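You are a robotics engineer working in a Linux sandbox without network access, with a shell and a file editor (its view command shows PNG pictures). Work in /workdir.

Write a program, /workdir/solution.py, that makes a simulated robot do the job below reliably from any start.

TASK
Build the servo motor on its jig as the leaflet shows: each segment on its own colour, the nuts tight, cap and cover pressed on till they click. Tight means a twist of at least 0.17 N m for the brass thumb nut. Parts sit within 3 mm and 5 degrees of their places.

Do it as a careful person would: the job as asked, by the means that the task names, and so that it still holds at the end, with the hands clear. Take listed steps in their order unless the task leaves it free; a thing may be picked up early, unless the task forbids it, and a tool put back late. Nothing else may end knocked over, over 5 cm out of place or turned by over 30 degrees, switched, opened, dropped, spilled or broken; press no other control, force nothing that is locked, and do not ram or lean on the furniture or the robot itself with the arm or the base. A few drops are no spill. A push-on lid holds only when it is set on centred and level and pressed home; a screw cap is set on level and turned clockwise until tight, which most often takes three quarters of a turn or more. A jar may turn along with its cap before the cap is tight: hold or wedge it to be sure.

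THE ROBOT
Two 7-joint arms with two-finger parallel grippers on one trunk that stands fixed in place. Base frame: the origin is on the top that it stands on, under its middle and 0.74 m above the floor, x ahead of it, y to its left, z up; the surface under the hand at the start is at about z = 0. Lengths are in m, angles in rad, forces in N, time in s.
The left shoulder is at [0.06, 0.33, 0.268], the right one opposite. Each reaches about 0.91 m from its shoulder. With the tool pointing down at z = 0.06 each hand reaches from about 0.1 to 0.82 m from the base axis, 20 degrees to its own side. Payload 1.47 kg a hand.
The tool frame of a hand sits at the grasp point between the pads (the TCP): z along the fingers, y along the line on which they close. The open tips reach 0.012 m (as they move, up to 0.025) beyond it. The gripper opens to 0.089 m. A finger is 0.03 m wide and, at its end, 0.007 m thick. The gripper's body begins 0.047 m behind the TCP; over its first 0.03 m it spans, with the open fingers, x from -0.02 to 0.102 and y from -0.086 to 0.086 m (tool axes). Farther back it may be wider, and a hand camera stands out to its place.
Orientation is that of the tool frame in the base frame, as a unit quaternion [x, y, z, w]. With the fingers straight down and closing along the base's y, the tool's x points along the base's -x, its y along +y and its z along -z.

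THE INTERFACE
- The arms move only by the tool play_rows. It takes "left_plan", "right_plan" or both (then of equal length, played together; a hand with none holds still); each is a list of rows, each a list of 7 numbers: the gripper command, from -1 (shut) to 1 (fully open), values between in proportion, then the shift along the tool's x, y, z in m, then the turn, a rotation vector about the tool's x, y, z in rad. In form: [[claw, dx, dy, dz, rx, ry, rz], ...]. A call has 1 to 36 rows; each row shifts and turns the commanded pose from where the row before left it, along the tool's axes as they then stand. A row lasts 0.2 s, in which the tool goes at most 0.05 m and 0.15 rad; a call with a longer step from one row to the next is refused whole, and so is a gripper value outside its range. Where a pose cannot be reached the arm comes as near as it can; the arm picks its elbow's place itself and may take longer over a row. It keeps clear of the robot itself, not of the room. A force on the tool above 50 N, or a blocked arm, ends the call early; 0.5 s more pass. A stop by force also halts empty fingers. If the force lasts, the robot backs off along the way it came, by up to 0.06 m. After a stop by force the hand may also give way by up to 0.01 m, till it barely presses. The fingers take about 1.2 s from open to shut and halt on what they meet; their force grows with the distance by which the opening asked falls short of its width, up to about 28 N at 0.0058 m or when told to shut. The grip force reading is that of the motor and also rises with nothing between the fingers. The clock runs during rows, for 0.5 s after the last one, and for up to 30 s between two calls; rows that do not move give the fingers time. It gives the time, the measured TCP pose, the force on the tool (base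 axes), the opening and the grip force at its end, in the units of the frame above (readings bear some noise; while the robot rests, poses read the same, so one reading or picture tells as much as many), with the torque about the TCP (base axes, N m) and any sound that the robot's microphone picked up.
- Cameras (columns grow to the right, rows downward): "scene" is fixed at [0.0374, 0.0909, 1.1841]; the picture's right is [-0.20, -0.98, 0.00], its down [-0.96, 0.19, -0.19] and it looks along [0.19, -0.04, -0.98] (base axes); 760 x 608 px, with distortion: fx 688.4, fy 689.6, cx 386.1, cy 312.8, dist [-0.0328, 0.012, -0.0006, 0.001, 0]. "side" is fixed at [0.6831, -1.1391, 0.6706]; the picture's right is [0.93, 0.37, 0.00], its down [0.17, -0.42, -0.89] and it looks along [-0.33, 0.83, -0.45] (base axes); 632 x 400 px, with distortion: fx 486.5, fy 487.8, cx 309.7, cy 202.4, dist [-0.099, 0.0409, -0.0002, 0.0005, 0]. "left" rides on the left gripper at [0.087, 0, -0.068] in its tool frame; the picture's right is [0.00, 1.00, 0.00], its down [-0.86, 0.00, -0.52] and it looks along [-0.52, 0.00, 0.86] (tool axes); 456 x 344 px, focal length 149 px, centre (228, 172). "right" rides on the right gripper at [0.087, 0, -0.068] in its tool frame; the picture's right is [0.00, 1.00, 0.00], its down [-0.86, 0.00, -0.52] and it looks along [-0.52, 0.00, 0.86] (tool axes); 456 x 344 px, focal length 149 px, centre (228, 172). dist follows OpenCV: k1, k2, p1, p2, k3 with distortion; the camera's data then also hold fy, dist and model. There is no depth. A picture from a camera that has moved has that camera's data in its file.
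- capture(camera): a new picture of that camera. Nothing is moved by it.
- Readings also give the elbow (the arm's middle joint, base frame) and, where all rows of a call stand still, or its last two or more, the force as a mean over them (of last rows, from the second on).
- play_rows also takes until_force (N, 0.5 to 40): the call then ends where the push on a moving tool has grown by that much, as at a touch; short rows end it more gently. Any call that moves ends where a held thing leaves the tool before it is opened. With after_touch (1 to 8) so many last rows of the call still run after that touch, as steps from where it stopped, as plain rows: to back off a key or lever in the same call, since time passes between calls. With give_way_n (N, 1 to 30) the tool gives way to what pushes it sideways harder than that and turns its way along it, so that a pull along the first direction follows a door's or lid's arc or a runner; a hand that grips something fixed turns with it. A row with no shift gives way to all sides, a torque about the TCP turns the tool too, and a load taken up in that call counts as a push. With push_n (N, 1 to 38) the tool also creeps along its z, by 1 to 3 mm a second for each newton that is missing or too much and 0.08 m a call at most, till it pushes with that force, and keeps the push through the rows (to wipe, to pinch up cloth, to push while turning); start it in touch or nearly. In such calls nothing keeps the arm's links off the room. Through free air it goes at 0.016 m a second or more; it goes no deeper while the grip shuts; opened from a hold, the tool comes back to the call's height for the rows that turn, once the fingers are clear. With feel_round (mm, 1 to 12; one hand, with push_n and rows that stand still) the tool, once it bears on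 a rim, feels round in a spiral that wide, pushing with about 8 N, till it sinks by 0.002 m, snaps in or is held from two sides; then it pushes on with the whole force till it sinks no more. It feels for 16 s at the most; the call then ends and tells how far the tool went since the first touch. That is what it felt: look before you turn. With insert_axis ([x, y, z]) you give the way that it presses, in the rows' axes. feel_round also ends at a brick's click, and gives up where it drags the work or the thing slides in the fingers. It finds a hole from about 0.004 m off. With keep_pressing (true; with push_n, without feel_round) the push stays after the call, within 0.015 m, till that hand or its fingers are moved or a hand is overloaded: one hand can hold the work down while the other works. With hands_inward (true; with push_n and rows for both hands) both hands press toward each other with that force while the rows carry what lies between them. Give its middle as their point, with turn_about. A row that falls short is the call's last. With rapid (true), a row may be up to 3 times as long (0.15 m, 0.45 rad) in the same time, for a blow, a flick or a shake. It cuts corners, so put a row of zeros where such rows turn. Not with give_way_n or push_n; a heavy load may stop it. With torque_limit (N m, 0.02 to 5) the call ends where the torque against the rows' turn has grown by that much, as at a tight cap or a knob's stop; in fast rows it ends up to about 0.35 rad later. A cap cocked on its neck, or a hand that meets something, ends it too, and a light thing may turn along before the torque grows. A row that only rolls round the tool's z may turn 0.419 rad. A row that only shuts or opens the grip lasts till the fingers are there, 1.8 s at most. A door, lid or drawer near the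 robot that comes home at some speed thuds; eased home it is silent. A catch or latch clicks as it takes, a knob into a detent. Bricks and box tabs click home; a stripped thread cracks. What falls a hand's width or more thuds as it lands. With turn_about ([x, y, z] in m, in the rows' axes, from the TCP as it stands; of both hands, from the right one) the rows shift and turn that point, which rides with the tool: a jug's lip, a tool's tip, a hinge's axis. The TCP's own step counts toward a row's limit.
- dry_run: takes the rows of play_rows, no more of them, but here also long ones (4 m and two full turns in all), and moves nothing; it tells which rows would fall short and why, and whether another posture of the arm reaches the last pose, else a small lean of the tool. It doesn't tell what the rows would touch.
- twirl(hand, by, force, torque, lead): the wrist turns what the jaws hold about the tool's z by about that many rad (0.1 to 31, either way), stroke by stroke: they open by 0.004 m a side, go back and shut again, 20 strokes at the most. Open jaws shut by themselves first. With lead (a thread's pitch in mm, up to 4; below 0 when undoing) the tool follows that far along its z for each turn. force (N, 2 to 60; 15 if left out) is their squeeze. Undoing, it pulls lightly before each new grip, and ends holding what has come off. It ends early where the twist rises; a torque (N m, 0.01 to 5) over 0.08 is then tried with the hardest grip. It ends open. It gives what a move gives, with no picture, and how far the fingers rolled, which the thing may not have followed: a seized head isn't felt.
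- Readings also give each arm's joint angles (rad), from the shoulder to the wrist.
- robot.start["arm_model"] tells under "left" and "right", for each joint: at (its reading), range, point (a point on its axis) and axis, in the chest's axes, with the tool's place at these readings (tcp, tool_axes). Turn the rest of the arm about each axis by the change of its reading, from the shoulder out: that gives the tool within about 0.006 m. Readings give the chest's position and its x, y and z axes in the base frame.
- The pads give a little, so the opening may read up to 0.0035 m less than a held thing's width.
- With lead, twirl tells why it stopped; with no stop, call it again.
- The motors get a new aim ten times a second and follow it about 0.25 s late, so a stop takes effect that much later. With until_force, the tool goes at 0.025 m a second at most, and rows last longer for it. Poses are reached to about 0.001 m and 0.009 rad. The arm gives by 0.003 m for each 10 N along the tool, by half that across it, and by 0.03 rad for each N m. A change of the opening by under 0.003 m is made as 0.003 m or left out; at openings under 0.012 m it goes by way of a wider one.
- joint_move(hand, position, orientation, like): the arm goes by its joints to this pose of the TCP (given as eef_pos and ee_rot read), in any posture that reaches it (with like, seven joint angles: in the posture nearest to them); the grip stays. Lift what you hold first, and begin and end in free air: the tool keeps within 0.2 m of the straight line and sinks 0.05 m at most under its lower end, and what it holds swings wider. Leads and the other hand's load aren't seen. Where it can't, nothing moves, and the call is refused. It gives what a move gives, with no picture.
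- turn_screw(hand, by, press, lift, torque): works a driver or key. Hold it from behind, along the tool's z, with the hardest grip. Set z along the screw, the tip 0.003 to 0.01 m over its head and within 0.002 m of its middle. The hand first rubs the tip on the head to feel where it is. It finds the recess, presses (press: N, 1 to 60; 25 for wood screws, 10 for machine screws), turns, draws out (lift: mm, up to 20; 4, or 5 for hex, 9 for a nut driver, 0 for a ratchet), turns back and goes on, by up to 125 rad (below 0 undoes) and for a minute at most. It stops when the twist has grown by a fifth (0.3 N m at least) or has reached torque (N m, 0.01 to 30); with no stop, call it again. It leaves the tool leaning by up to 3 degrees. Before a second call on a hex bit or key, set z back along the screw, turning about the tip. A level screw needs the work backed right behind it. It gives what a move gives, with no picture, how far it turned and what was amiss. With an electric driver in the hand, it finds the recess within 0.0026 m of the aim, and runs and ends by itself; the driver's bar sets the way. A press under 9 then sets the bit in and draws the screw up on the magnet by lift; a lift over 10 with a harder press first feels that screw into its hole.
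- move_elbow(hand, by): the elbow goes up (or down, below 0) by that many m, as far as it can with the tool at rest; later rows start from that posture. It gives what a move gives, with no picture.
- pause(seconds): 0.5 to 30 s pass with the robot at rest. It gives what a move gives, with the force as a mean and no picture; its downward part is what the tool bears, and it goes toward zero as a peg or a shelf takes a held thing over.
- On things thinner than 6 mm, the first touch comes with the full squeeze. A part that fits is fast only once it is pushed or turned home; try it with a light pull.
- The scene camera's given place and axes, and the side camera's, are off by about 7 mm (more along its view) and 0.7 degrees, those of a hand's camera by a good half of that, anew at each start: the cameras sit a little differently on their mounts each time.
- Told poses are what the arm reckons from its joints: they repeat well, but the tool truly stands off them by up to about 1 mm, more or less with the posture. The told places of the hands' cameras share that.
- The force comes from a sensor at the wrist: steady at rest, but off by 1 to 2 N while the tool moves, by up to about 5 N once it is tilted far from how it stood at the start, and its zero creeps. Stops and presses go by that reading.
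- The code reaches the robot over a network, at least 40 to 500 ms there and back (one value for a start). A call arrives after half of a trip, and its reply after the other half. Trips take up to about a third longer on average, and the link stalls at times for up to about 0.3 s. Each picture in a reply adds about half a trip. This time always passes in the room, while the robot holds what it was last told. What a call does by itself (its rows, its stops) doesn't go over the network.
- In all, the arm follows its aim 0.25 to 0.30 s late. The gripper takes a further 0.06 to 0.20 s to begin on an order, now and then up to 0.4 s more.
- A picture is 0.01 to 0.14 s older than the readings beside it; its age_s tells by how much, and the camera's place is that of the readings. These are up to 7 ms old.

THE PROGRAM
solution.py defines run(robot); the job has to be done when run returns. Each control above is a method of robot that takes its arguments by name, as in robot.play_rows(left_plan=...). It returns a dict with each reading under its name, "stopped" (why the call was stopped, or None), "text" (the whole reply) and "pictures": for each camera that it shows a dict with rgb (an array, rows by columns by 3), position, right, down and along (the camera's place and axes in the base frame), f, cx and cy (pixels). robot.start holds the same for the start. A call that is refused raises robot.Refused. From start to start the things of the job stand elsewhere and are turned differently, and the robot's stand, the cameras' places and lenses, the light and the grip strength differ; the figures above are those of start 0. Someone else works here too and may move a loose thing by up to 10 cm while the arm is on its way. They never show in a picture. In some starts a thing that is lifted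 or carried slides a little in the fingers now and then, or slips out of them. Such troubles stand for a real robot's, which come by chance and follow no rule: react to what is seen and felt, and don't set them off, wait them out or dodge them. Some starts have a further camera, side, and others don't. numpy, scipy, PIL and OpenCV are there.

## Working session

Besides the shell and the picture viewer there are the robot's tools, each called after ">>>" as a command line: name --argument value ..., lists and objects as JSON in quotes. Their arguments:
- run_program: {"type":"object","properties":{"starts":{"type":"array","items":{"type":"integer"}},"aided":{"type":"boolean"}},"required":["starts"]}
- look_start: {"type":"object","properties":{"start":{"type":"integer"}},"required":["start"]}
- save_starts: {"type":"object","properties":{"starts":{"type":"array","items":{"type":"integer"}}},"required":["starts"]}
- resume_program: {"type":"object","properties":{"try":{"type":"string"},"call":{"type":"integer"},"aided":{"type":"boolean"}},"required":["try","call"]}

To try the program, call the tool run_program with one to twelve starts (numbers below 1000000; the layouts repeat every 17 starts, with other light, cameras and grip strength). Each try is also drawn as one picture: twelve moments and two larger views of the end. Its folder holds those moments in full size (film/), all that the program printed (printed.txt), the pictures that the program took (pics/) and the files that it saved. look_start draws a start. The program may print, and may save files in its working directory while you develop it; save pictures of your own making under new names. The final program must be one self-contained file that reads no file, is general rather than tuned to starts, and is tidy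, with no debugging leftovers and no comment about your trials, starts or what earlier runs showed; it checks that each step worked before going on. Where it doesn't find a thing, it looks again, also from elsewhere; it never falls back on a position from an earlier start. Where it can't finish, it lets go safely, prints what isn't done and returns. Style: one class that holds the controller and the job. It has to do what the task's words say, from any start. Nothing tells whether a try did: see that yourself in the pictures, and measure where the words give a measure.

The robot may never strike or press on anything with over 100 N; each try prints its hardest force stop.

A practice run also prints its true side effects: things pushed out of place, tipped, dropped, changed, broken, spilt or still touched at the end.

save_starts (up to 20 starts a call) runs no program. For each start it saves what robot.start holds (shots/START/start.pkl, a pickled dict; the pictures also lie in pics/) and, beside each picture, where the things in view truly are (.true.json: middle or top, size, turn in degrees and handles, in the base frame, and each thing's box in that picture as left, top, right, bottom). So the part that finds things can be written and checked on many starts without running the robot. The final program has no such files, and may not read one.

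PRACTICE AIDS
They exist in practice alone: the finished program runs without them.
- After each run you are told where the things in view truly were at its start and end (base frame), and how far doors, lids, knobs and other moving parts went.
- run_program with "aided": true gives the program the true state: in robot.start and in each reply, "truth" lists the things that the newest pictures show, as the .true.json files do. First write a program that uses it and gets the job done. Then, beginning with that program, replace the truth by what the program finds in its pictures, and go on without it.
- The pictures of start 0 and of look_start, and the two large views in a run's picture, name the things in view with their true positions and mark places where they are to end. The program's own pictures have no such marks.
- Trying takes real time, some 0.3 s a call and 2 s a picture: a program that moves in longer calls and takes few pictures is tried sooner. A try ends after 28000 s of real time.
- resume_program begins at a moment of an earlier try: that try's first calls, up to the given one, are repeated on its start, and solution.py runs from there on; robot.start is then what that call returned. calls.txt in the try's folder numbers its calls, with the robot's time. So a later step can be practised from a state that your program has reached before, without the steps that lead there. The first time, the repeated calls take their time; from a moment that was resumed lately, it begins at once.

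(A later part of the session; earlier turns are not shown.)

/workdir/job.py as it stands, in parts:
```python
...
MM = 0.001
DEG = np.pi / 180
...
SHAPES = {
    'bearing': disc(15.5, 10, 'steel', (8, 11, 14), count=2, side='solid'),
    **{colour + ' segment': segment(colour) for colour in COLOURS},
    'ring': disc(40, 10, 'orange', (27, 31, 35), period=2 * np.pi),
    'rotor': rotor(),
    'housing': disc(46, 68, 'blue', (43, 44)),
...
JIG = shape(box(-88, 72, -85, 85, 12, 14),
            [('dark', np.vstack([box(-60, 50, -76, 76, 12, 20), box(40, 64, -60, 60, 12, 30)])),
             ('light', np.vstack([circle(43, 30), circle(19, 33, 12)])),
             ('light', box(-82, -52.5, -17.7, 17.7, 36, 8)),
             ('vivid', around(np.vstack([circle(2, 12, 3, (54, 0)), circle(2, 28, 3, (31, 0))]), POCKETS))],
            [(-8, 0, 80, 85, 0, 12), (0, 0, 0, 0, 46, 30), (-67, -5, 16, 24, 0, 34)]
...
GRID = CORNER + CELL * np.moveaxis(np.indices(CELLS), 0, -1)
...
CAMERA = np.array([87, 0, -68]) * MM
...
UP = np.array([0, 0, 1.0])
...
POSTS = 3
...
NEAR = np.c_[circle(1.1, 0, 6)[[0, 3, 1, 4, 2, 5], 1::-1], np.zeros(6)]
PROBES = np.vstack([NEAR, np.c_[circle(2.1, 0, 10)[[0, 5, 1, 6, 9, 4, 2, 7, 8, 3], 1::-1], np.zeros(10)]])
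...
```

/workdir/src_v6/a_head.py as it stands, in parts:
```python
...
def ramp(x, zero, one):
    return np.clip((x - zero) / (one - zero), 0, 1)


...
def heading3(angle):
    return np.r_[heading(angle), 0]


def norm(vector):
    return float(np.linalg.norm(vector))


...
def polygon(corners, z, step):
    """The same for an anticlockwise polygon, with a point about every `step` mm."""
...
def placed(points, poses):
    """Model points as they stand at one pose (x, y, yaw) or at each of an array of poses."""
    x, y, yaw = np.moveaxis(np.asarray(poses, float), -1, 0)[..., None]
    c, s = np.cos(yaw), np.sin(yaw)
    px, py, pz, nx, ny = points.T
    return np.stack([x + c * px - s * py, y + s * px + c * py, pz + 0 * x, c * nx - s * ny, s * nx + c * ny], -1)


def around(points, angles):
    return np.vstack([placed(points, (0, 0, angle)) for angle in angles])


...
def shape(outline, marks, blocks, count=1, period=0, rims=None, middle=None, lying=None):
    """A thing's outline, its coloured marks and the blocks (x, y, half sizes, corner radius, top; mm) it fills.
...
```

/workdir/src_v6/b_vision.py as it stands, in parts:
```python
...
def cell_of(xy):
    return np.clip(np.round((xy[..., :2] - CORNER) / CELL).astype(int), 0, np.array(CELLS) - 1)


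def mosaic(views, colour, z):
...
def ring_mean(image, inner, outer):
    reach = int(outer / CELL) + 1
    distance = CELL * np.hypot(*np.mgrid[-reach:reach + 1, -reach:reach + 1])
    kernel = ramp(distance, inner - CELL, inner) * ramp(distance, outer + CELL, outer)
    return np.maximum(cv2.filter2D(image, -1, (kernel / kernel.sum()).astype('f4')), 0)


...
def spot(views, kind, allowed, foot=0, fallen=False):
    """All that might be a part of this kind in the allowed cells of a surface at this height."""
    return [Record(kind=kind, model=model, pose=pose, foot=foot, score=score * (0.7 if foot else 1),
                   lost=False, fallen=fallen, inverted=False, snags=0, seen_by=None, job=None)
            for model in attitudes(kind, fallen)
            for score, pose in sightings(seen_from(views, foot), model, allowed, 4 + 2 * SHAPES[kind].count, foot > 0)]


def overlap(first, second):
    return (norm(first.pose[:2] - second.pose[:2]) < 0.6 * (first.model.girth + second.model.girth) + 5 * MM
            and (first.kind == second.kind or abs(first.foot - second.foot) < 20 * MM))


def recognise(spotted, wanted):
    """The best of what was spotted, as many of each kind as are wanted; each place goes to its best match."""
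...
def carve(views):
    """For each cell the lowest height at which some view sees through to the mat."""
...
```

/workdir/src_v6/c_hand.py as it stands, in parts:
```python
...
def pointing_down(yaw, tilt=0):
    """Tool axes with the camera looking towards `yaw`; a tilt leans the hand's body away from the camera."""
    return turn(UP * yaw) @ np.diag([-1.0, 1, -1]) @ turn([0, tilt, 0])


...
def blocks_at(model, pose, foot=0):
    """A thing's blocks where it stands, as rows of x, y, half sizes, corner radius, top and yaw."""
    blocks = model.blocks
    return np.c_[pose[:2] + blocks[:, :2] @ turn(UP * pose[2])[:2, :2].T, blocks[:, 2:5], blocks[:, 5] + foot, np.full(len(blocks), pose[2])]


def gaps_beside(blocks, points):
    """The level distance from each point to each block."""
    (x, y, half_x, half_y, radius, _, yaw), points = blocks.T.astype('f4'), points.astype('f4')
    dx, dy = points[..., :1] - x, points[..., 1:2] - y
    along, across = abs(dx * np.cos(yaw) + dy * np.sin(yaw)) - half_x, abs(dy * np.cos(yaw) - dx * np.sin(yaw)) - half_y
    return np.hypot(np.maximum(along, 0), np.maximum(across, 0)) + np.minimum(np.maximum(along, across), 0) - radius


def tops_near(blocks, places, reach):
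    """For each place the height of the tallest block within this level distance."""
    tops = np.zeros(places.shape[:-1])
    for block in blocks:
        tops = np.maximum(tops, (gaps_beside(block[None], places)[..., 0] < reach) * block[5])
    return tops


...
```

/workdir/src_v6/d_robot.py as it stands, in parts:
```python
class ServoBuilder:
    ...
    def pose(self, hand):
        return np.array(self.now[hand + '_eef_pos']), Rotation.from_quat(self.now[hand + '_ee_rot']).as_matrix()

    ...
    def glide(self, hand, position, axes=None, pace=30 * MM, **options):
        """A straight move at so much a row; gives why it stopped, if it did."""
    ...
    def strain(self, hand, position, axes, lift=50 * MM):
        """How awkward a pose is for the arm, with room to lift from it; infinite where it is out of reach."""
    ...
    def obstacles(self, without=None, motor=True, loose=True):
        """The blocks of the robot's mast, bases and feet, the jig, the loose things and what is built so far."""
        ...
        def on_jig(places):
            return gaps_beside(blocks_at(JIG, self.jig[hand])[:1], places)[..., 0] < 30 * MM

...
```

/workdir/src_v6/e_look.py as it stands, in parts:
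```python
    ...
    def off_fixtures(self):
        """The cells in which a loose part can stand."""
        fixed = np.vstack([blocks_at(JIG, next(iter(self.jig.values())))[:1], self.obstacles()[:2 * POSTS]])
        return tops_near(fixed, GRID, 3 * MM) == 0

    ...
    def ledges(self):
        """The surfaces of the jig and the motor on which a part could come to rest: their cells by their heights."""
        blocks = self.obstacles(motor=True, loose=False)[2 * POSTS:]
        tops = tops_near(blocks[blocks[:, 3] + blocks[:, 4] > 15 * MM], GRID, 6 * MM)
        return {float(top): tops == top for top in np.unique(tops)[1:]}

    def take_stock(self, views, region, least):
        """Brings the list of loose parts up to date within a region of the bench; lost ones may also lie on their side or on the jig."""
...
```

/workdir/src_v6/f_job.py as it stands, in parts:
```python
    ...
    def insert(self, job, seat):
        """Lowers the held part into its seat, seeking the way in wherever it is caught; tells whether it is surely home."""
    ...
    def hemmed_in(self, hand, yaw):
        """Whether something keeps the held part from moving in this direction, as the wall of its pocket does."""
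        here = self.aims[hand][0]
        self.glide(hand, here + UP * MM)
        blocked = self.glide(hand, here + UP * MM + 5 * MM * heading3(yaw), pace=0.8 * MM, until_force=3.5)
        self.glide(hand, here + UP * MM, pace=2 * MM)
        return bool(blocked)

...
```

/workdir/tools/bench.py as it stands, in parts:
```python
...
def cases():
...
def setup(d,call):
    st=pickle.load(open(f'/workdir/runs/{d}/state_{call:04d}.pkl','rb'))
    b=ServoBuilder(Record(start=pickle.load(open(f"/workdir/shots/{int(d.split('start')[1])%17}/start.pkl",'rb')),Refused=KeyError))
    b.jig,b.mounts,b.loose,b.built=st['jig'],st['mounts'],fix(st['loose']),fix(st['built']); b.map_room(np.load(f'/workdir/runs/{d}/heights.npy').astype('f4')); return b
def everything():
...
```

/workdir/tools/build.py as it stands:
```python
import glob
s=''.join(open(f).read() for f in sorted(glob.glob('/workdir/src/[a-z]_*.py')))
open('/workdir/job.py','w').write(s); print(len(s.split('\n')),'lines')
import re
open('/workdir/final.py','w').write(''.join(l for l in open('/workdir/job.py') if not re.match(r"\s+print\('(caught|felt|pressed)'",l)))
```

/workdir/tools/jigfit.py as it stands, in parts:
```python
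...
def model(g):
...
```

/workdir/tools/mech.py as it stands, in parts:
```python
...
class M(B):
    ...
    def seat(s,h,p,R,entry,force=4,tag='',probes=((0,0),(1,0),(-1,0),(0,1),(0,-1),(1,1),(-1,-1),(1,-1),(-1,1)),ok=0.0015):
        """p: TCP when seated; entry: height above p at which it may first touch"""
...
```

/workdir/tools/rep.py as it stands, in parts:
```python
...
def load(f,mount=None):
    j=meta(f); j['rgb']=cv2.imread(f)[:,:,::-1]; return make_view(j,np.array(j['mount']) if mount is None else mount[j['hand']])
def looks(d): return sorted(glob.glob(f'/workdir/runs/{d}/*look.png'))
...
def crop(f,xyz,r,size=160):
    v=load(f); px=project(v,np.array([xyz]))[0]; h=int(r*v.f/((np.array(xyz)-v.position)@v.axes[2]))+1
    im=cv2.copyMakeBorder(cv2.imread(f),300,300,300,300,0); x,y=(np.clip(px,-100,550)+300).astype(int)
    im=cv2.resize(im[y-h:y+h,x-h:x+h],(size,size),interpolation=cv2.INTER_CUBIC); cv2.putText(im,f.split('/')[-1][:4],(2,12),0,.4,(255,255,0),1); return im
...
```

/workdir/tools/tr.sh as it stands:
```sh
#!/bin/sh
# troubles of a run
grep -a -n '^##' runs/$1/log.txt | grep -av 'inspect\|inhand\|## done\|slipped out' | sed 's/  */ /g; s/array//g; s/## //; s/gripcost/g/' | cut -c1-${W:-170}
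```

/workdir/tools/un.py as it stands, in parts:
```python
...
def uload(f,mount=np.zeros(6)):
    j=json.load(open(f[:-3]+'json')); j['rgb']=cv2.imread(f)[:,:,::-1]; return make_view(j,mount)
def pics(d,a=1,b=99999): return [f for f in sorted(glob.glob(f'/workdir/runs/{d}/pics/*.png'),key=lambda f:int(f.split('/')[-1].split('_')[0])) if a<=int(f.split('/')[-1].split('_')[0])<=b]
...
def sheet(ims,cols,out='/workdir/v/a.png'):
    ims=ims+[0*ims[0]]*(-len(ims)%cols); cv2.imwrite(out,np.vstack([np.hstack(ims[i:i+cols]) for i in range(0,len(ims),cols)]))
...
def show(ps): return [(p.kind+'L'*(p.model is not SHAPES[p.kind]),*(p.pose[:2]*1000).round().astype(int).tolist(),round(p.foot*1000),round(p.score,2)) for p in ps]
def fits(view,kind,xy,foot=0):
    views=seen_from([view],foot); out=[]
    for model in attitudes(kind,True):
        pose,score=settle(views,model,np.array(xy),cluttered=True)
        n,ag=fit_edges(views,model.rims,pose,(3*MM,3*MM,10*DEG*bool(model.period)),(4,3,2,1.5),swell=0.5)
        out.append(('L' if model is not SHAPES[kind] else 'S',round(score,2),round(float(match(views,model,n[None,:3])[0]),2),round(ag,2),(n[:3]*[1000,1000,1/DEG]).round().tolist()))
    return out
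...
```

```bash
cd /workdir && python3 - <<'E'
import sys; sys.path.insert(0,'/workdir/tools'); from ed import sub
sub('a',
("def segment(colour):","    return shape(polygon(SEGMENT_CORE"),
'''def segment(colour):
    end, core = box(18, 25.5, -17, 17, 9, 2.5), box(-17.5, 17.5, -19, 19, 9, 4)
    end[:, 2] += end[:, 3].clip(0) * 7 * MM * ramp(abs(end[:, 1]), 17 * MM, 9 * MM)
    ends = around(end[end[:, 3] > -0.5], (0, np.pi))
    marks = [(colour, around(box(20.5, 22.5, -9, 9, 14, 5), (0, np.pi))), ('solid', box(-10, 10, -8, 8, 17, 5))]
    lying = shape(np.vstack([ends[::2], core[abs(core[:, 4]) > 0.5]]), marks, [(0, 0, 25.5, 20, 0, 18)], period=np.pi, rims=ends, middle=9)
''')
sub('b',
'''    promise = (ring_mean(coloured, inner, radii.max()) - 0.7 * ring_mean(coloured, outer, outer + 5 * MM)) * allowed
    if not cluttered:
        promise *= ring_mean(mosaic(views, 'mat', 0), outer, outer + 12 * MM) ** 0.7
''',
'''    promise = (ring_mean(coloured, inner, radii.max()) - 0.7 * ring_mean(coloured, outer, outer + 5 * MM)) * allowed
    promise *= np.maximum(ring_mean(mosaic(views, 'mat', 0), outer, outer + 12 * MM) ** 0.7, 0.3 * cluttered)
''',
"4 + 2 * SHAPES[kind].count, foot > 0)]","4 + 2 * SHAPES[kind].count, fallen)]")
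sub('d',
"from_above_placeholder" if False else "        z[-1] = max(z[-1], position[2])\n",
"        z[-1] = max(z[-1], position[2])\n        z = grey_closing(z, 9, mode='nearest')\n",
"changes[changes[:, 3] < 0, 3] *= 2","changes[changes[:, 3] < 0, 3] *= 4")
sub('a',"from scipy.ndimage import maximum_filter","from scipy.ndimage import grey_closing, maximum_filter")
sub('e',
("        lost, spotted, bench =","        for thing in recognise("),
'''        lost, spotted, bench = {part.kind for part in self.loose if part.lost}, [], region & self.off_fixtures()
        for kind in filter(wanted.get, wanted):
            for foot, cells in [(0, bench & (self.room[..., 0] > 0)), *self.ledges().items()] if kind in lost else [(0, bench)]:
                spotted += spot(views, kind, cells & region, foot, kind in lost)
        plate = blocks_at(JIG, next(iter(self.jig.values())))[:1]
        for thing in spotted:
            thing.score *= 0.7 ** sum(thing.kind == kind and norm(thing.pose[:2] - place) < 12 * MM for kind, place in self.misses)
            thing.score *= not any(overlap(thing, part) for part in self.loose + self.built if not part.lost
                                   and (any(part is other for other in settled) if part.kind == thing.kind else thing.fallen and not part.job))
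            if thing.fallen and gaps_beside(plate, thing.pose).min() > 30 * MM:
                thing.score *= ramp(self.room[tuple(cell_of(thing.pose))][0], 0, 12 * MM)
                thing.score *= thing.score > least + 0.2
''')
E
sed -n '/def take_stock/,/def candidates/p' src/e_look.py; ls /tmp/b4*
```

```text
    def take_stock(self, views, region, least):
        """Brings the list of loose parts up to date within a region of the bench; lost ones may also lie on their side or on the jig."""
        open_to_doubt = [part for part in self.loose if part.lost or region[tuple(cell_of(part.pose))] and not part.fallen]
        settled = [part for part in self.loose + self.built if not any(part is other for other in open_to_doubt)]
        wanted = {kind: model.count - sum(part.kind == kind for part in settled) for kind, model in SHAPES.items()}
        lost, spotted, bench = {part.kind for part in self.loose if part.lost}, [], region & self.off_fixtures()
        for kind in filter(wanted.get, wanted):
            for foot, cells in [(0, bench & (self.room[..., 0] > 0)), *self.ledges().items()] if kind in lost else [(0, bench)]:
                spotted += spot(views, kind, cells & region, foot, kind in lost)
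        plate = blocks_at(JIG, next(iter(self.jig.values())))[:1]
        for thing in spotted:
            thing.score *= 0.7 ** sum(thing.kind == kind and norm(thing.pose[:2] - place) < 12 * MM for kind, place in self.misses)
            thing.score *= not any(overlap(thing, part) for part in self.loose + self.built if not part.lost
                                   and (any(part is other for other in settled) if part.kind == thing.kind else thing.fallen and not part.job))
            if thing.fallen and gaps_beside(plate, thing.pose).min() > 30 * MM:
                thing.score *= ramp(self.room[tuple(cell_of(thing.pose))][0], 0, 12 * MM)
                thing.score *= thing.score > least + 0.2
        for thing in recognise([thing for thing in spotted if thing.score > least], wanted):
            known = [part for part in open_to_doubt if part.kind == thing.kind]
            if known:
                old = min(known, key=lambda part: norm(part.pose[:2] - thing.pose[:2]))
                open_to_doubt, self.loose = others(open_to_doubt, old), others(self.loose, old)
                thing.fallen = old.lost or thing.model is not SHAPES[thing.kind]
            self.loose.append(thing)

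    def candidates(self, kind):
/tmp/b4.py
/tmp/b4_0.out
/tmp/b4_1.out
```

```bash
cd /workdir && python3 - <<'E'
import sys; sys.path.insert(0,'/workdir/tools'); from ed import sub
sub('e',
("        plate = blocks_at(JIG, next(iter(self.jig.values())))[:1]\n        for thing in spotted:","        for thing in recognise("),
'''        for thing in spotted:
            thing.score *= 0.7 ** sum(thing.kind == kind and norm(thing.pose[:2] - place) < 12 * MM for kind, place in self.misses)
            thing.score *= 0.5 ** any(overlap(thing, part) for part in self.loose if part.kind != thing.kind and not part.lost)
            thing.score *= not any(overlap(thing, part) for part in settled if part.kind == thing.kind)
            if thing.fallen and self.from_plate(thing.pose) > 30 * MM:
                thing.score *= ramp(self.room[tuple(cell_of(thing.pose))][0], 0, 12 * MM)
                thing.score *= thing.score > least + 0.2
''',
'''        fixed = np.vstack([blocks_at(JIG, next(iter(self.jig.values())))[:1], self.obstacles()[:2 * POSTS]])
        return tops_near(fixed, GRID, 3 * MM) == 0
''','''        return (tops_near(self.obstacles()[:2 * POSTS], GRID, 3 * MM) == 0) & (self.from_plate(GRID) > 3 * MM)
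''',
"((0, 0.3), (-0.8, 0.2), (-2.2, 0.2), (0.8, 0.2), (2.2, 0.2)))","((0, 0.3), (-0.8, 0.2), (-2.2, 0.2), (0.8, 0.2), (2.2, 0.2)), 55 * MM)",
"< 0.25, 0.27)","< 0.25, 0.25)",
("        top, blocks, wishes, stations = part.foot","        for cost, position, axes in sorted(wishes"),
'''        top, radius, blocks, wishes, stations = part.foot + part.model.top, part.model.radius, self.obstacles(), [], []
        for away, share, tilt in itertools.product((0, 0.8, -0.8, 1.6, -1.6, 2.4, -2.4), (1, 0.5, 0, -0.5), (0, -0.25, 0.25, -0.45)):
            axes = pointing_down(yaw + away, tilt)
            place = part.pose[:2] + (axes[:, 0] * max(0, radius / 2 - 12 * MM) - share * axes @ CAMERA)[:2]
            positions = np.array([(*place, z) for z in top + np.arange(55, 200, 10) * MM])
            x, _, z = ((np.r_[part.pose[:2], top] - positions) @ axes - CAMERA).T
            for position in positions[(np.arctan2(-x - radius, z) > -17 * DEG) & (np.arctan2(radius - x, z) < 36 * DEG)][:1]:
                wishes.append((0.3 * abs(away) + 3 * (1 - share) + 4 * abs(tilt) + self.strain(hand, position, axes, 20 * MM) / 2, position, axes))
''',
'''                fits.append((belief * score * (agreement + 0.02 * np.cos(numbers[2] - part.pose[2])), score, agreement, model, numbers[:3]))
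''','''                merit = belief * score * (agreement + 0.02 * np.cos(numbers[2] - part.pose[2]))
                fits.append((merit, score, agreement, model, numbers[:3] if agreement > 0.25 else pose))
''',
"if score > 0.2 and agreement > 0.25:","if score > (0.2 if agreement > 0.25 else 0.45):")
sub('d',
'''        def on_jig(places):
            return gaps_beside(blocks_at(JIG, self.jig[hand])[:1], places)[..., 0] < 30 * MM

''','',
"on_jig(places) * max(here[2], position[2]))","on_jig * max(here[2], position[2]))",
"        crowding = ramp(gaps_beside(blocks, places).min(2), 80 * MM, 20 * MM)\n",
"        crowding, on_jig = ramp(gaps_beside(blocks, places).min(2), 80 * MM, 20 * MM), self.from_plate(places) < 30 * MM\n",
"        z = np.maximum(z, on_jig(path) * z[on_jig(path)].max(initial=0))\n",
"        on_jig = self.from_plate(path) < 30 * MM\n        z = np.maximum(z, on_jig * z[on_jig].max(initial=0))\n",
"    def gap(self, points, blocks):",
'''    def from_plate(self, places):
        """The level distance of each place from the jig's plate."""
        return gaps_beside(blocks_at(JIG, next(iter(self.jig.values())))[:1], places)[..., 0]

    def gap(self, points, blocks):''')
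sub('f',
'''        first, plate = parts[0], blocks_at(JIG, self.jig['left'])[:1]
        leaning = first.fallen and gaps_beside(plate, placed(first.model.outline, first.pose)).min() < MM
''','''        first = parts[0]
        leaning = first.fallen and self.from_plate(placed(first.model.outline, first.pose)).min() < MM
''')
E
python3 tools/build.py; W=150 sh tools/tr.sh 053* | head -30; ls runs | tail -5; ls /tmp/b4*
```

```text
1599 lines
1:==== STEP yellow segment call 0
6:take yellow segment left cost 0.7 g 0.3 seat [340.5 -81.3 270.1]
25:caught yellow segment 33.0
29:hemmed True
39:felt yellow segment 0.4
052_start5112
052_start5113
052_start5114
053_start5106
054_start5114
/tmp/b4.py
/tmp/b4_0.out
/tmp/b4_1.out
```

```bash
cd /workdir && python3 - <<'E'
import sys; sys.path.insert(0,'/workdir/tools'); from ed import sub
sub('f',
"if job.kind.endswith('segment') and self.hemmed_in(hand, seat[2]):","if job.kind.endswith('segment') and job.probes is PROBES and self.hemmed_in(hand, seat[2]):",
("        here = self.aims[hand][0]\n        self.glide(hand, here + UP * MM)","        return bool(blocked)"),
'''        here = self.aims[hand][0] + UP * 3 * MM
        self.glide(hand, here, pace=2 * MM)
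        blocked = self.glide(hand, here + 4 * MM * heading3(yaw), pace=0.8 * MM, until_force=3.5)
        self.glide(hand, here, pace=2 * MM)
''',
"                    probes=PROBES)\n\n    def segment_steps","                    probes=NEAR if len(filled) == 5 else PROBES)\n\n    def segment_steps",
"tries=12","tries=20")
E
python3 tools/build.py; cat > /tmp/b5.py <<'E'
import sys; sys.path.insert(0,'/workdir/tools')
from bench import *
import time
for name,b,kind,views,T in everything():
    t0=time.time()
    centre=np.mean([v.position[:2] for v in views],0); local=len(views)<6; reg=np.linalg.norm(GRID-centre,axis=2)<(.25 if local else 9)
    T=[t for t in T if reg[tuple(cell_of(t[0]))]]
    mine=[p for p in b.loose if p.kind==kind]
    n=SHAPES[kind].count-sum(p.kind==kind for p in b.built)
    b.loose=[p for p in b.loose if p.kind!=kind]+[Record(kind=kind,model=SHAPES[kind],pose=np.r_[centre,0],foot=0,score=0,lost=True,fallen=True,inverted=False,snags=0,seen_by=None,job=None) for _ in range(n)]
    b.take_stock(views,reg,.25 if local else .07)
    out=[]
    for p in b.loose:
        if p.kind==kind and not p.lost:
            d=min([norm(t[0]-p.pose[:2]) for t in T],default=9)
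            out.append(f"{'L' if p.model is not SHAPES[kind] else 'S'}{p.foot*1000:.0f} {p.score:.2f} d{d*1000:.0f}"+' GHOST'*int(d>.045))
    print(f'{name:14s}{kind[:8]:9s}{len(views):3d} n{n}',[(round(t[1]*1000),t[2]) for t in T],out,round(time.time()-t0),flush=True)
E
sleep 200; ls /tmp/b4*
```

```text
1599 lines
/tmp/b4.py
/tmp/b4_0.out
/tmp/b4_0.pkl
/tmp/b4_1.out
/tmp/b4_1.pkl
```

```bash
cd /workdir && (python3 /tmp/b5.py > /tmp/b5.out 2>&1 &) ; python3 - <<'E'
import pickle,numpy as np
R=pickle.load(open('/tmp/b4_0.pkl','rb'))+pickle.load(open('/tmp/b4_1.pkl','rb'))
print(len({r[0] for r in R}),'runs')
for k in dict.fromkeys(r[1] for r in R):
    real=np.array([r[4:6] for r in R if r[1]==k and r[2]]); gh=np.array([r[4:6] for r in R if r[1]==k and not r[3]]+[(0,0)]); on=np.array([r[4:6] for r in R if r[1]==k and r[3] and not r[2]]+[(0,0)])
    g2=np.array([r[4:6] for r in R if r[1]==k and not r[3] and r[7]>0]+[(0,0)])
    print(f'{k:15s} real min {real.min(0).round(2)} med {np.median(real,0).round(2)} ghost max {gh.max(0).round(2)} on open {g2.max(0).round(2)} on-other max {on.max(0).round(2)}')
E
```

```text
30 runs
bearing         real min [0.62 0.65] med [0.74 0.75] ghost max [0.38 0.47] on open [0.38 0.39] on-other max [0.53 0.62]
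red segment     real min [0.39 0.64] med [0.7  0.78] ghost max [0.26 0.33] on open [0.26 0.27] on-other max [0.36 0.39]
yellow segment  real min [0.48 0.55] med [0.62 0.73] ghost max [0.42 0.66] on open [0.29 0.37] on-other max [0.56 0.56]
green segment   real min [0.21 0.25] med [0.61 0.68] ghost max [0.01 0.01] on open [0.01 0.01] on-other max [0.06 0.1 ]
ring            real min [0.48 0.6 ] med [0.56 0.72] ghost max [0.05 0.1 ] on open [0.05 0.05] on-other max [0.04 0.06]
rotor           real min [0.18 0.34] med [0.42 0.48] ghost max [0.16 0.32] on open [0.06 0.26] on-other max [0.6 0.6]
housing         real min [0.46 0.54] med [0.63 0.7 ] ghost max [0.21 0.41] on open [0.04 0.12] on-other max [0.11 0.38]
shield          real min [0.54 0.61] med [0.65 0.71] ghost max [0.26 0.35] on open [0.13 0.14] on-other max [0.05 0.1 ]
nut             real min [0.37 0.47] med [0.71 0.77] ghost max [0.39 0.65] on open [0.35 0.47] on-other max [0.52 0.63]
seal            real min [0.58 0.61] med [0.83 0.84] ghost max [0.15 0.32] on open [0.15 0.32] on-other max [0.4  0.59]
spacer          real min [0.54 0.61] med [0.77 0.78] ghost max [0.32 0.51] on open [0.32 0.51] on-other max [0.49 0.54]
pulley          real min [0.71 0.73] med [0.76 0.79] ghost max [0.35 0.53] on open [0.3  0.36] on-other max [0.6 0.6]
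cover           real min [0.56 0.64] med [0.78 0.8 ] ghost max [0.28 0.46] on open [0.08 0.19] on-other max [0.48 0.59]
cap             real min [0.57 0.59] med [0.83 0.86] ghost max [0.5 0.6] on open [0.5 0.6] on-other max [0.5 0.7]
stand           real min [0.38 0.55] med [0.51 0.63] ghost max [0.3  0.43] on open [0.2  0.25] on-other max [0.46 0.46]
```

```bash
cd /workdir && python3 - <<'E'
import sys; sys.path.insert(0,'/workdir/tools'); from ed import sub
sub('e',"thing.score > least + 0.2","thing.score > 1.8 * least")
import pickle,numpy as np
R=pickle.load(open('/tmp/b4_0.pkl','rb'))+pickle.load(open('/tmp/b4_1.pkl','rb'))
for d in sorted({r[0] for r in R}):
    out=[]
    for k in dict.fromkeys(r[1] for r in R):
        real=sorted([r[4] for r in R if r[0]==d and r[1]==k and r[2]]); gh=max([(r[4],tuple((r[6][:2]*1000).round().tolist()),round(r[7],3)) for r in R if r[0]==d and r[1]==k and not r[3]]+[(0,)])
        if not real or real[0]<.38 or real[0]-gh[0]<.25: out.append(f'{k} {np.round(real,2)} ghost {gh[0]:.2f} {gh[1:]}')
    if out: print(d,out)
E
```

```text
047_start2006 ['green segment [0.33 0.56] ghost 0.00 ()']
047_start2007 ['yellow segment [0.52 0.65] ghost 0.32 ((591.0, -526.0), 0.0)', 'nut [0.42 0.73 0.77] ghost 0.33 ((583.0, -520.0), 0.0)', 'cap [0.57] ghost 0.36 ((387.0, 297.0), 0.092)']
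047_start2009 ['stand [0.49] ghost 0.25 ((508.0, -320.0), 0.0)']
047_start2011 ['yellow segment [0.54 0.64] ghost 0.34 ((586.0, -821.0), 0.0)', 'green segment [0.34 0.5 ] ghost 0.00 ()', 'nut [0.48 0.55 0.77] ghost 0.23 ((582.0, -739.0), 0.0)']
047_start2012 ['nut [0.39 0.63 0.68] ghost 0.22 ((583.0, -632.0), 0.0)', 'stand [0.47] ghost 0.30 ((532.0, 110.0), 0.0)']
047_start2015 ['nut [0.49 0.58 0.81] ghost 0.24 ((578.0, -891.0), 0.0)', 'stand [0.44] ghost 0.20 ((586.0, -457.0), 0.0)']
047_start2017 ['rotor [0.18] ghost 0.07 ((555.0, -50.0), 0.0)', 'stand [0.41] ghost 0.20 ((586.0, -233.0), 0.0)']
047_start2018 ['nut [0.4  0.57 0.7 ] ghost 0.32 ((588.0, -822.0), 0.0)', 'stand [0.45] ghost 0.24 ((538.0, -344.0), 0.0)']
048_start2019 ['yellow segment [0.53 0.62] ghost 0.37 ((584.0, -818.0), 0.0)', 'nut [0.48 0.69 0.71] ghost 0.29 ((583.0, -826.0), 0.0)']
048_start2020 ['red segment [0.39 0.66] ghost 0.26 ((162.0, 432.0), 0.081)', 'yellow segment [0.52 0.58] ghost 0.27 ((535.0, -735.0), 0.0)', 'stand [0.5] ghost 0.27 ((493.0, -271.0), 0.0)']
048_start2021 ['rotor [0.35] ghost 0.07 ((544.0, -113.0), 0.0)', 'nut [0.37 0.71 0.75] ghost 0.29 ((586.0, -774.0), 0.0)', 'stand [0.45] ghost 0.23 ((580.0, -300.0), 0.0)']
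048_start2023 ['yellow segment [0.54 0.56] ghost 0.29 ((586.0, -643.0), 0.0)', 'green segment [0.27 0.57] ghost 0.00 ()', 'rotor [0.35] ghost 0.15 ((208.0, -721.0), 0.0)', 'stand [0.53] ghost 0.30 ((544.0, 147.0), 0.0)']
048_start2025 ['yellow segment [0.5  0.52] ghost 0.33 ((588.0, -766.0), 0.0)', 'stand [0.52] ghost 0.29 ((535.0, 100.0), 0.0)']
048_start2026 ['yellow segment [0.56 0.65] ghost 0.39 ((588.0, -820.0), 0.0)', 'green segment [0.31 0.66] ghost 0.00 ()']
051_start2040 ['green segment [0.25 0.54] ghost 0.00 ()', 'rotor [0.35] ghost 0.16 ((217.0, -719.0), 0.0)', 'stand [0.5] ghost 0.30 ((544.0, 148.0), 0.0)']
051_start2041 ['yellow segment [0.5  0.57] ghost 0.25 ((587.0, -517.0), 0.0)', 'nut [0.53 0.74 0.74] ghost 0.29 ((583.0, -521.0), 0.0)']
051_start2042 ['yellow segment [0.53 0.53] ghost 0.33 ((584.0, -767.0), 0.0)']
051_start2045 ['yellow segment [0.54 0.64] ghost 0.33 ((584.0, -812.0), 0.0)', 'green segment [0.34 0.5 ] ghost 0.00 ()', 'nut [0.51 0.54 0.67] ghost 0.27 ((586.0, -818.0), 0.0)']
051_start2047 ['yellow segment [0.5  0.63] ghost 0.29 ((343.0, -416.0), 0.175)']
051_start2048 ['stand [0.51] ghost 0.28 ((577.0, -145.0), 0.0)']
051_start2050 ['yellow segment [0.48 0.63] ghost 0.40 ((535.0, -818.0), 0.0)', 'green segment [0.21 0.49] ghost 0.00 ()']
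051_start2056 ['yellow segment [0.49 0.61] ghost 0.37 ((584.0, -745.0), 0.0)', 'rotor [0.33] ghost 0.07 ((549.0, -136.0), 0.0)']
052_start5103 ['yellow segment [0.66 0.67] ghost 0.42 ((586.0, -821.0), 0.0)']
052_start5104 ['green segment [0.31 0.44] ghost 0.00 ()']
052_start5106 ['rotor [0.34] ghost 0.04 ((256.0, 47.0), 0.252)', 'nut [0.44 0.59 0.71] ghost 0.28 ((580.0, -629.0), 0.0)', 'stand [0.43] ghost 0.23 ((580.0, -269.0), 0.0)']
052_start5109 ['rotor [0.28] ghost 0.05 ((494.0, -932.0), 0.014)', 'stand [0.45] ghost 0.22 ((589.0, -458.0), 0.0)']
052_start5111 ['rotor [0.19] ghost 0.10 ((468.0, -778.0), 0.0)', 'stand [0.38] ghost 0.25 ((589.0, -234.0), 0.0)']
052_start5112 ['yellow segment [0.57 0.72] ghost 0.37 ((586.0, -821.0), 0.0)', 'nut [0.43 0.59 0.72] ghost 0.25 ((182.0, -85.0), 0.226)']
052_start5113 ['yellow segment [0.56 0.68] ghost 0.41 ((584.0, -817.0), 0.0)', 'nut [0.53 0.64 0.73] ghost 0.39 ((585.0, -824.0), 0.0)']
052_start5114 ['red segment [0.49 0.74] ghost 0.26 ((161.0, 435.0), 0.081)', 'yellow segment [0.57 0.6 ] ghost 0.40 ((535.0, -771.0), 0.0)']
```

```bash
cd /workdir && python3 tools/build.py && cat tools/rep.py && cat > /tmp/b6.py <<'E'
import sys; sys.path[:0]=['/workdir/tools']
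from bench import *
R=pickle.load(open('/tmp/b4_0.pkl','rb'))+pickle.load(open('/tmp/b4_1.pkl','rb'))
H={}
for d in sorted({r[0] for r in R}):
    if d.startswith('052'): views=[un.uload(f) for f in un.pics(d)[:26]]
    else: views=[rep.load(f) for f in rep.looks(d)[:26]]
    H[d]=carve(views).astype('f2')
pickle.dump(H,open('/tmp/b6.pkl','wb'))
E
python3 /tmp/b6.py; cat /tmp/b5.out
```

```text
1599 lines
"""offline helpers on a dev run's saved pictures"""
import sys; sys.path[:0]=['/workdir','/workdir/tools']
from job import *
import job,glob,json,pickle,time,re
np.set_printoptions(precision=1,suppress=True,linewidth=200)
def meta(f): return json.load(open(f[:-3]+'json'))
def load(f,mount=None):
    j=meta(f); j['rgb']=cv2.imread(f)[:,:,::-1]; return make_view(j,np.array(j['mount']) if mount is None else mount[j['hand']])
def looks(d): return sorted(glob.glob(f'/workdir/runs/{d}/*look.png'))
def builder(d):
    """state after get_bearings, and the views it used"""
    fs=looks(d); n=int(d.split('start')[1])%17
    b=ServoBuilder(Record(start=pickle.load(open(f'/workdir/shots/{n}/start.pkl','rb')),Refused=KeyError))
    for f in fs:
        j=meta(f)
        if j['jig']: b.jig[j['hand']]=np.array(j['jig']); b.mounts[j['hand']]=np.array(j['mount'])
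    first=next(int(m[1]) for m in map(re.compile(r'## ==== STEP.* call (\d+)').match,open(f'/workdir/runs/{d}/log.txt')) if m)
    b.map_room(np.load(f'/workdir/runs/{d}/heights.npy').astype('f4'))
    return b,[load(f,b.mounts) for f in fs if int(f.split('/')[-1][:4])<=first]
def show(ps): return [(p.kind,'L'*(p.model is not SHAPES[p.kind]),(p.pose[:2]*1000).round().tolist(),round(p.foot*1000),round(p.score,2)) for p in ps]
def crop(f,xyz,r,size=160):
    v=load(f); px=project(v,np.array([xyz]))[0]; h=int(r*v.f/((np.array(xyz)-v.position)@v.axes[2]))+1
    im=cv2.copyMakeBorder(cv2.imread(f),300,300,300,300,0); x,y=(np.clip(px,-100,550)+300).astype(int)
    im=cv2.resize(im[y-h:y+h,x-h:x+h],(size,size),interpolation=cv2.INTER_CUBIC); cv2.putText(im,f.split('/')[-1][:4],(2,12),0,.4,(255,255,0),1); return im
def sheet(ims,cols,out='/workdir/v/a.png'):
    ims=ims+[0*ims[0]]*(-len(ims)%cols); cv2.imwrite(out,np.vstack([np.hstack(ims[i:i+cols]) for i in range(0,len(ims),cols)]))
047_2009_348  red segm   5 n1 [(0, 0)] ['S0 0.83 d2'] 1
047_2009_555  nut        5 n3 [(0, 0)] ['S0 0.87 d292 GHOST', 'S0 0.85 d150 GHOST', 'S0 0.80 d1'] 1
047_2009_641  nut        5 n2 [(0, 0)] ['S0 0.85 d2', 'L0 0.50 d209 GHOST'] 1
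047_2009_665  nut        5 n2 [(0, 0)] ['S0 0.85 d1', 'L0 0.54 d246 GHOST'] 1
047_2009_860  nut        5 n1 [] ['S0 0.84 d9000 GHOST'] 1
047_2012_437  nut        5 n3 [] ['S0 0.83 d9000 GHOST'] 1
047_2012_496  nut        5 n2 [(0, 0)] ['S0 0.79 d2', 'L0 0.46 d261 GHOST'] 1
047_2012_550  nut        5 n1 [] ['S0 0.75 d9000 GHOST'] 1
047_2015_302  red segm   4 n1 [(0, 0)] ['S0 0.94 d3'] 1
047_2015_336  red segm   4 n1 [(0, 0)] ['S0 0.92 d3'] 1
047_2015_431  rotor      5 n1 [(0, 0)] ['S0 0.75 d1'] 4
047_2018_166  green se   5 n2 [(0, 0), (0, 0)] ['S0 0.88 d1', 'S0 0.68 d2'] 2
048_2019_282  yellow s   5 n2 [(7, 110), (0, 0)] ['S0 0.79 d3', 'L12 0.48 d4'] 3
048_2019_439  yellow s   5 n1 [(7, 110)] ['L12 0.47 d3'] 2
048_2019_735  nut        5 n1 [(-5, 90)] ['L0 0.83 d1'] 1
048_2019_1049 cap        5 n1 [] ['S0 0.92 d9000 GHOST'] 1
048_2020_258  red segm   5 n1 [(0, 0)] ['S0 0.80 d4'] 2
048_2020_403  red segm  21 n1 [(0, 0)] ['S0 0.73 d5'] 7
048_2020_689  housing    4 n1 [(0, 0)] ['S0 0.82 d2'] 1
048_2021_154  red segm   5 n2 [(0, 0), (0, 0)] ['S0 0.88 d1', 'S0 0.87 d1'] 2
048_2021_415  bearing    5 n1 [(0, 0)] ['S0 0.76 d2'] 2
048_2021_494  nut        5 n3 [] ['S0 0.77 d9000 GHOST', 'S0 0.69 d9000 GHOST'] 1
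048_2021_624  nut        5 n2 [] ['S0 0.78 d9000 GHOST', 'S0 0.67 d9000 GHOST'] 1
048_2023_132  green se   5 n2 [(0, 0)] ['S0 0.74 d1'] 1
048_2023_266  yellow s   5 n2 [(-1, 147)] [] 2
048_2023_292  yellow s   5 n2 [(-1, 143)] [] 2
048_2023_392  yellow s   5 n1 [(-1, 143)] [] 2
048_2023_449  yellow s  21 n1 [(-1, 143)] ['S12 0.15 d292 GHOST'] 10
048_2026_777  cover      5 n1 [] ['S0 0.78 d9000 GHOST'] 1
051_2040_198  yellow s   5 n2 [(0, 0)] ['S0 0.83 d2', 'S12 0.39 d264 GHOST'] 2
051_2040_247  green se   5 n1 [(0, 0)] ['S0 0.69 d1'] 2
051_2040_385  ring       5 n1 [(0, 0)] ['S0 0.68 d2'] 2
051_2040_812  cover      5 n1 [] ['S0 0.85 d9000 GHOST'] 2
051_2045_649  seal       5 n1 [(0, 0)] ['S0 0.90 d0'] 1
051_2045_719  seal       5 n1 [(0, 0)] ['S0 0.89 d1'] 1
051_2047_99   bearing    5 n2 [(0, 0), (0, 0)] ['S0 0.88 d2', 'S0 0.79 d1'] 2
051_2047_180  red segm   5 n2 [(0, 0)] ['S0 0.88 d1'] 2
051_2047_249  yellow s   5 n2 [(0, 90)] ['L0 0.61 d3'] 3
051_2047_292  yellow s   5 n2 [(0, 90)] ['L0 0.61 d2'] 2
051_2047_601  housing    5 n1 [(0, 0)] ['S0 0.88 d0'] 2
051_2048_395  shield     5 n1 [(0, 0)] ['S0 0.74 d2'] 1
051_2050_302  red segm   5 n1 [(0, 90)] ['L0 0.62 d1'] 2
051_2050_440  housing    5 n1 [(0, 0)] ['S0 0.87 d1'] 2
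051_2056_357  ring       5 n1 [(0, 0)] ['S0 0.71 d1'] 2
051_2056_429  housing    5 n1 [(0, 0)] ['S0 0.85 d1'] 2
5113_288      yellow s   5 n1 [(0, 90)] ['L0 0.71 d3'] 2
```

```bash
cd /workdir && sleep 20; tail -n +47 /tmp/b5.out; cat > /tmp/b7.py <<'E'
import sys; sys.path.insert(0,'/workdir/tools')
from bench import *
ims=[]
for d,n,kind,fs,call,T in cases():
    name=f'{d[:3]}_{d[9:]}_{n}'
    if name in('048_2023_266','048_2023_392'):
        c=T[0]['centre'] if T[0]['tilt']>100 else T[1]['centre']; print(name,T); ims+=[rep.crop(f,c,.08,250) for f in fs]
    if name in('047_2009_665','047_2012_496','051_2040_198'):
        b=setup(d,call); views=[rep.load(f,b.mounts) for f in fs]
        centre=np.mean([v.position[:2] for v in views],0); reg=np.linalg.norm(GRID-centre,axis=2)<.25
        n=2; b.loose=[p for p in b.loose if p.kind!=kind]+[Record(kind=kind,model=SHAPES[kind],pose=np.r_[centre,0],foot=0,score=0,lost=True,fallen=True,inverted=False,snags=0,seen_by=None,job=None) for _ in range(n)]
        b.take_stock(views,reg,.25); p=min([p for p in b.loose if p.kind==kind and not p.lost],key=lambda p:p.score); print(name,rep.show([p]))
        ims+=[rep.crop(f,np.r_[p.pose[:2],p.foot+.01],.08,250) for f in fs]
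rep.sheet(ims,5)
E
python3 /tmp/b7.py
```

```text
5113_393      yellow s  22 n1 [(0, 90)] ['L0 0.65 d1'] 10
5106_318      yellow s   5 n1 [(28, 25)] ['S30 0.45 d10'] 2
5106_398      yellow s   5 n1 [(12, 70)] ['S0 0.47 d19'] 2
5106_432      yellow s   5 n1 [(0, 80)] ['L0 0.68 d0'] 2
5106_512      yellow s   6 n1 [(0, 90)] ['L0 0.69 d1'] 3
5106_547      yellow s   5 n1 [(0, 90)] ['L0 0.64 d4'] 2
047_2009_665 [('nut', 'L', [456.0, -94.0], 0, np.float32(0.54))]
047_2012_496 [('nut', 'L', [439.0, -101.0], 0, 0.46)]
048_2023_266 [{'name': 'yellow stator segment', 'centre': [0.536, 0.008, 0.026], 'size': [0.018, 0.04, 0.051], 'yaw': 175.0, 'tilt': 147, 'foot_top_z': [-0.001, 0.052]}, {'name': 'yellow stator segment', 'centre': [0.247, 0.526, 0.026], 'size': [0.018, 0.04, 0.051], 'yaw': -173.0, 'tilt': 0, 'foot_top_z': [0.0, 0.051]}]
048_2023_392 [{'name': 'yellow stator segment', 'centre': [0.537, 0.008, 0.025], 'size': [0.018, 0.04, 0.051], 'yaw': 175.0, 'tilt': 143, 'foot_top_z': [-0.001, 0.051]}, {'name': 'yellow stator segment', 'centre': [0.34, -0.032, 0.054], 'size': [0.018, 0.04, 0.051], 'yaw': -90.0, 'tilt': 0, 'foot_top_z': [0.028, 0.079]}]
051_2040_198 [('yellow segment', '', [273.0, -68.0], 12, 0.39)]
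```

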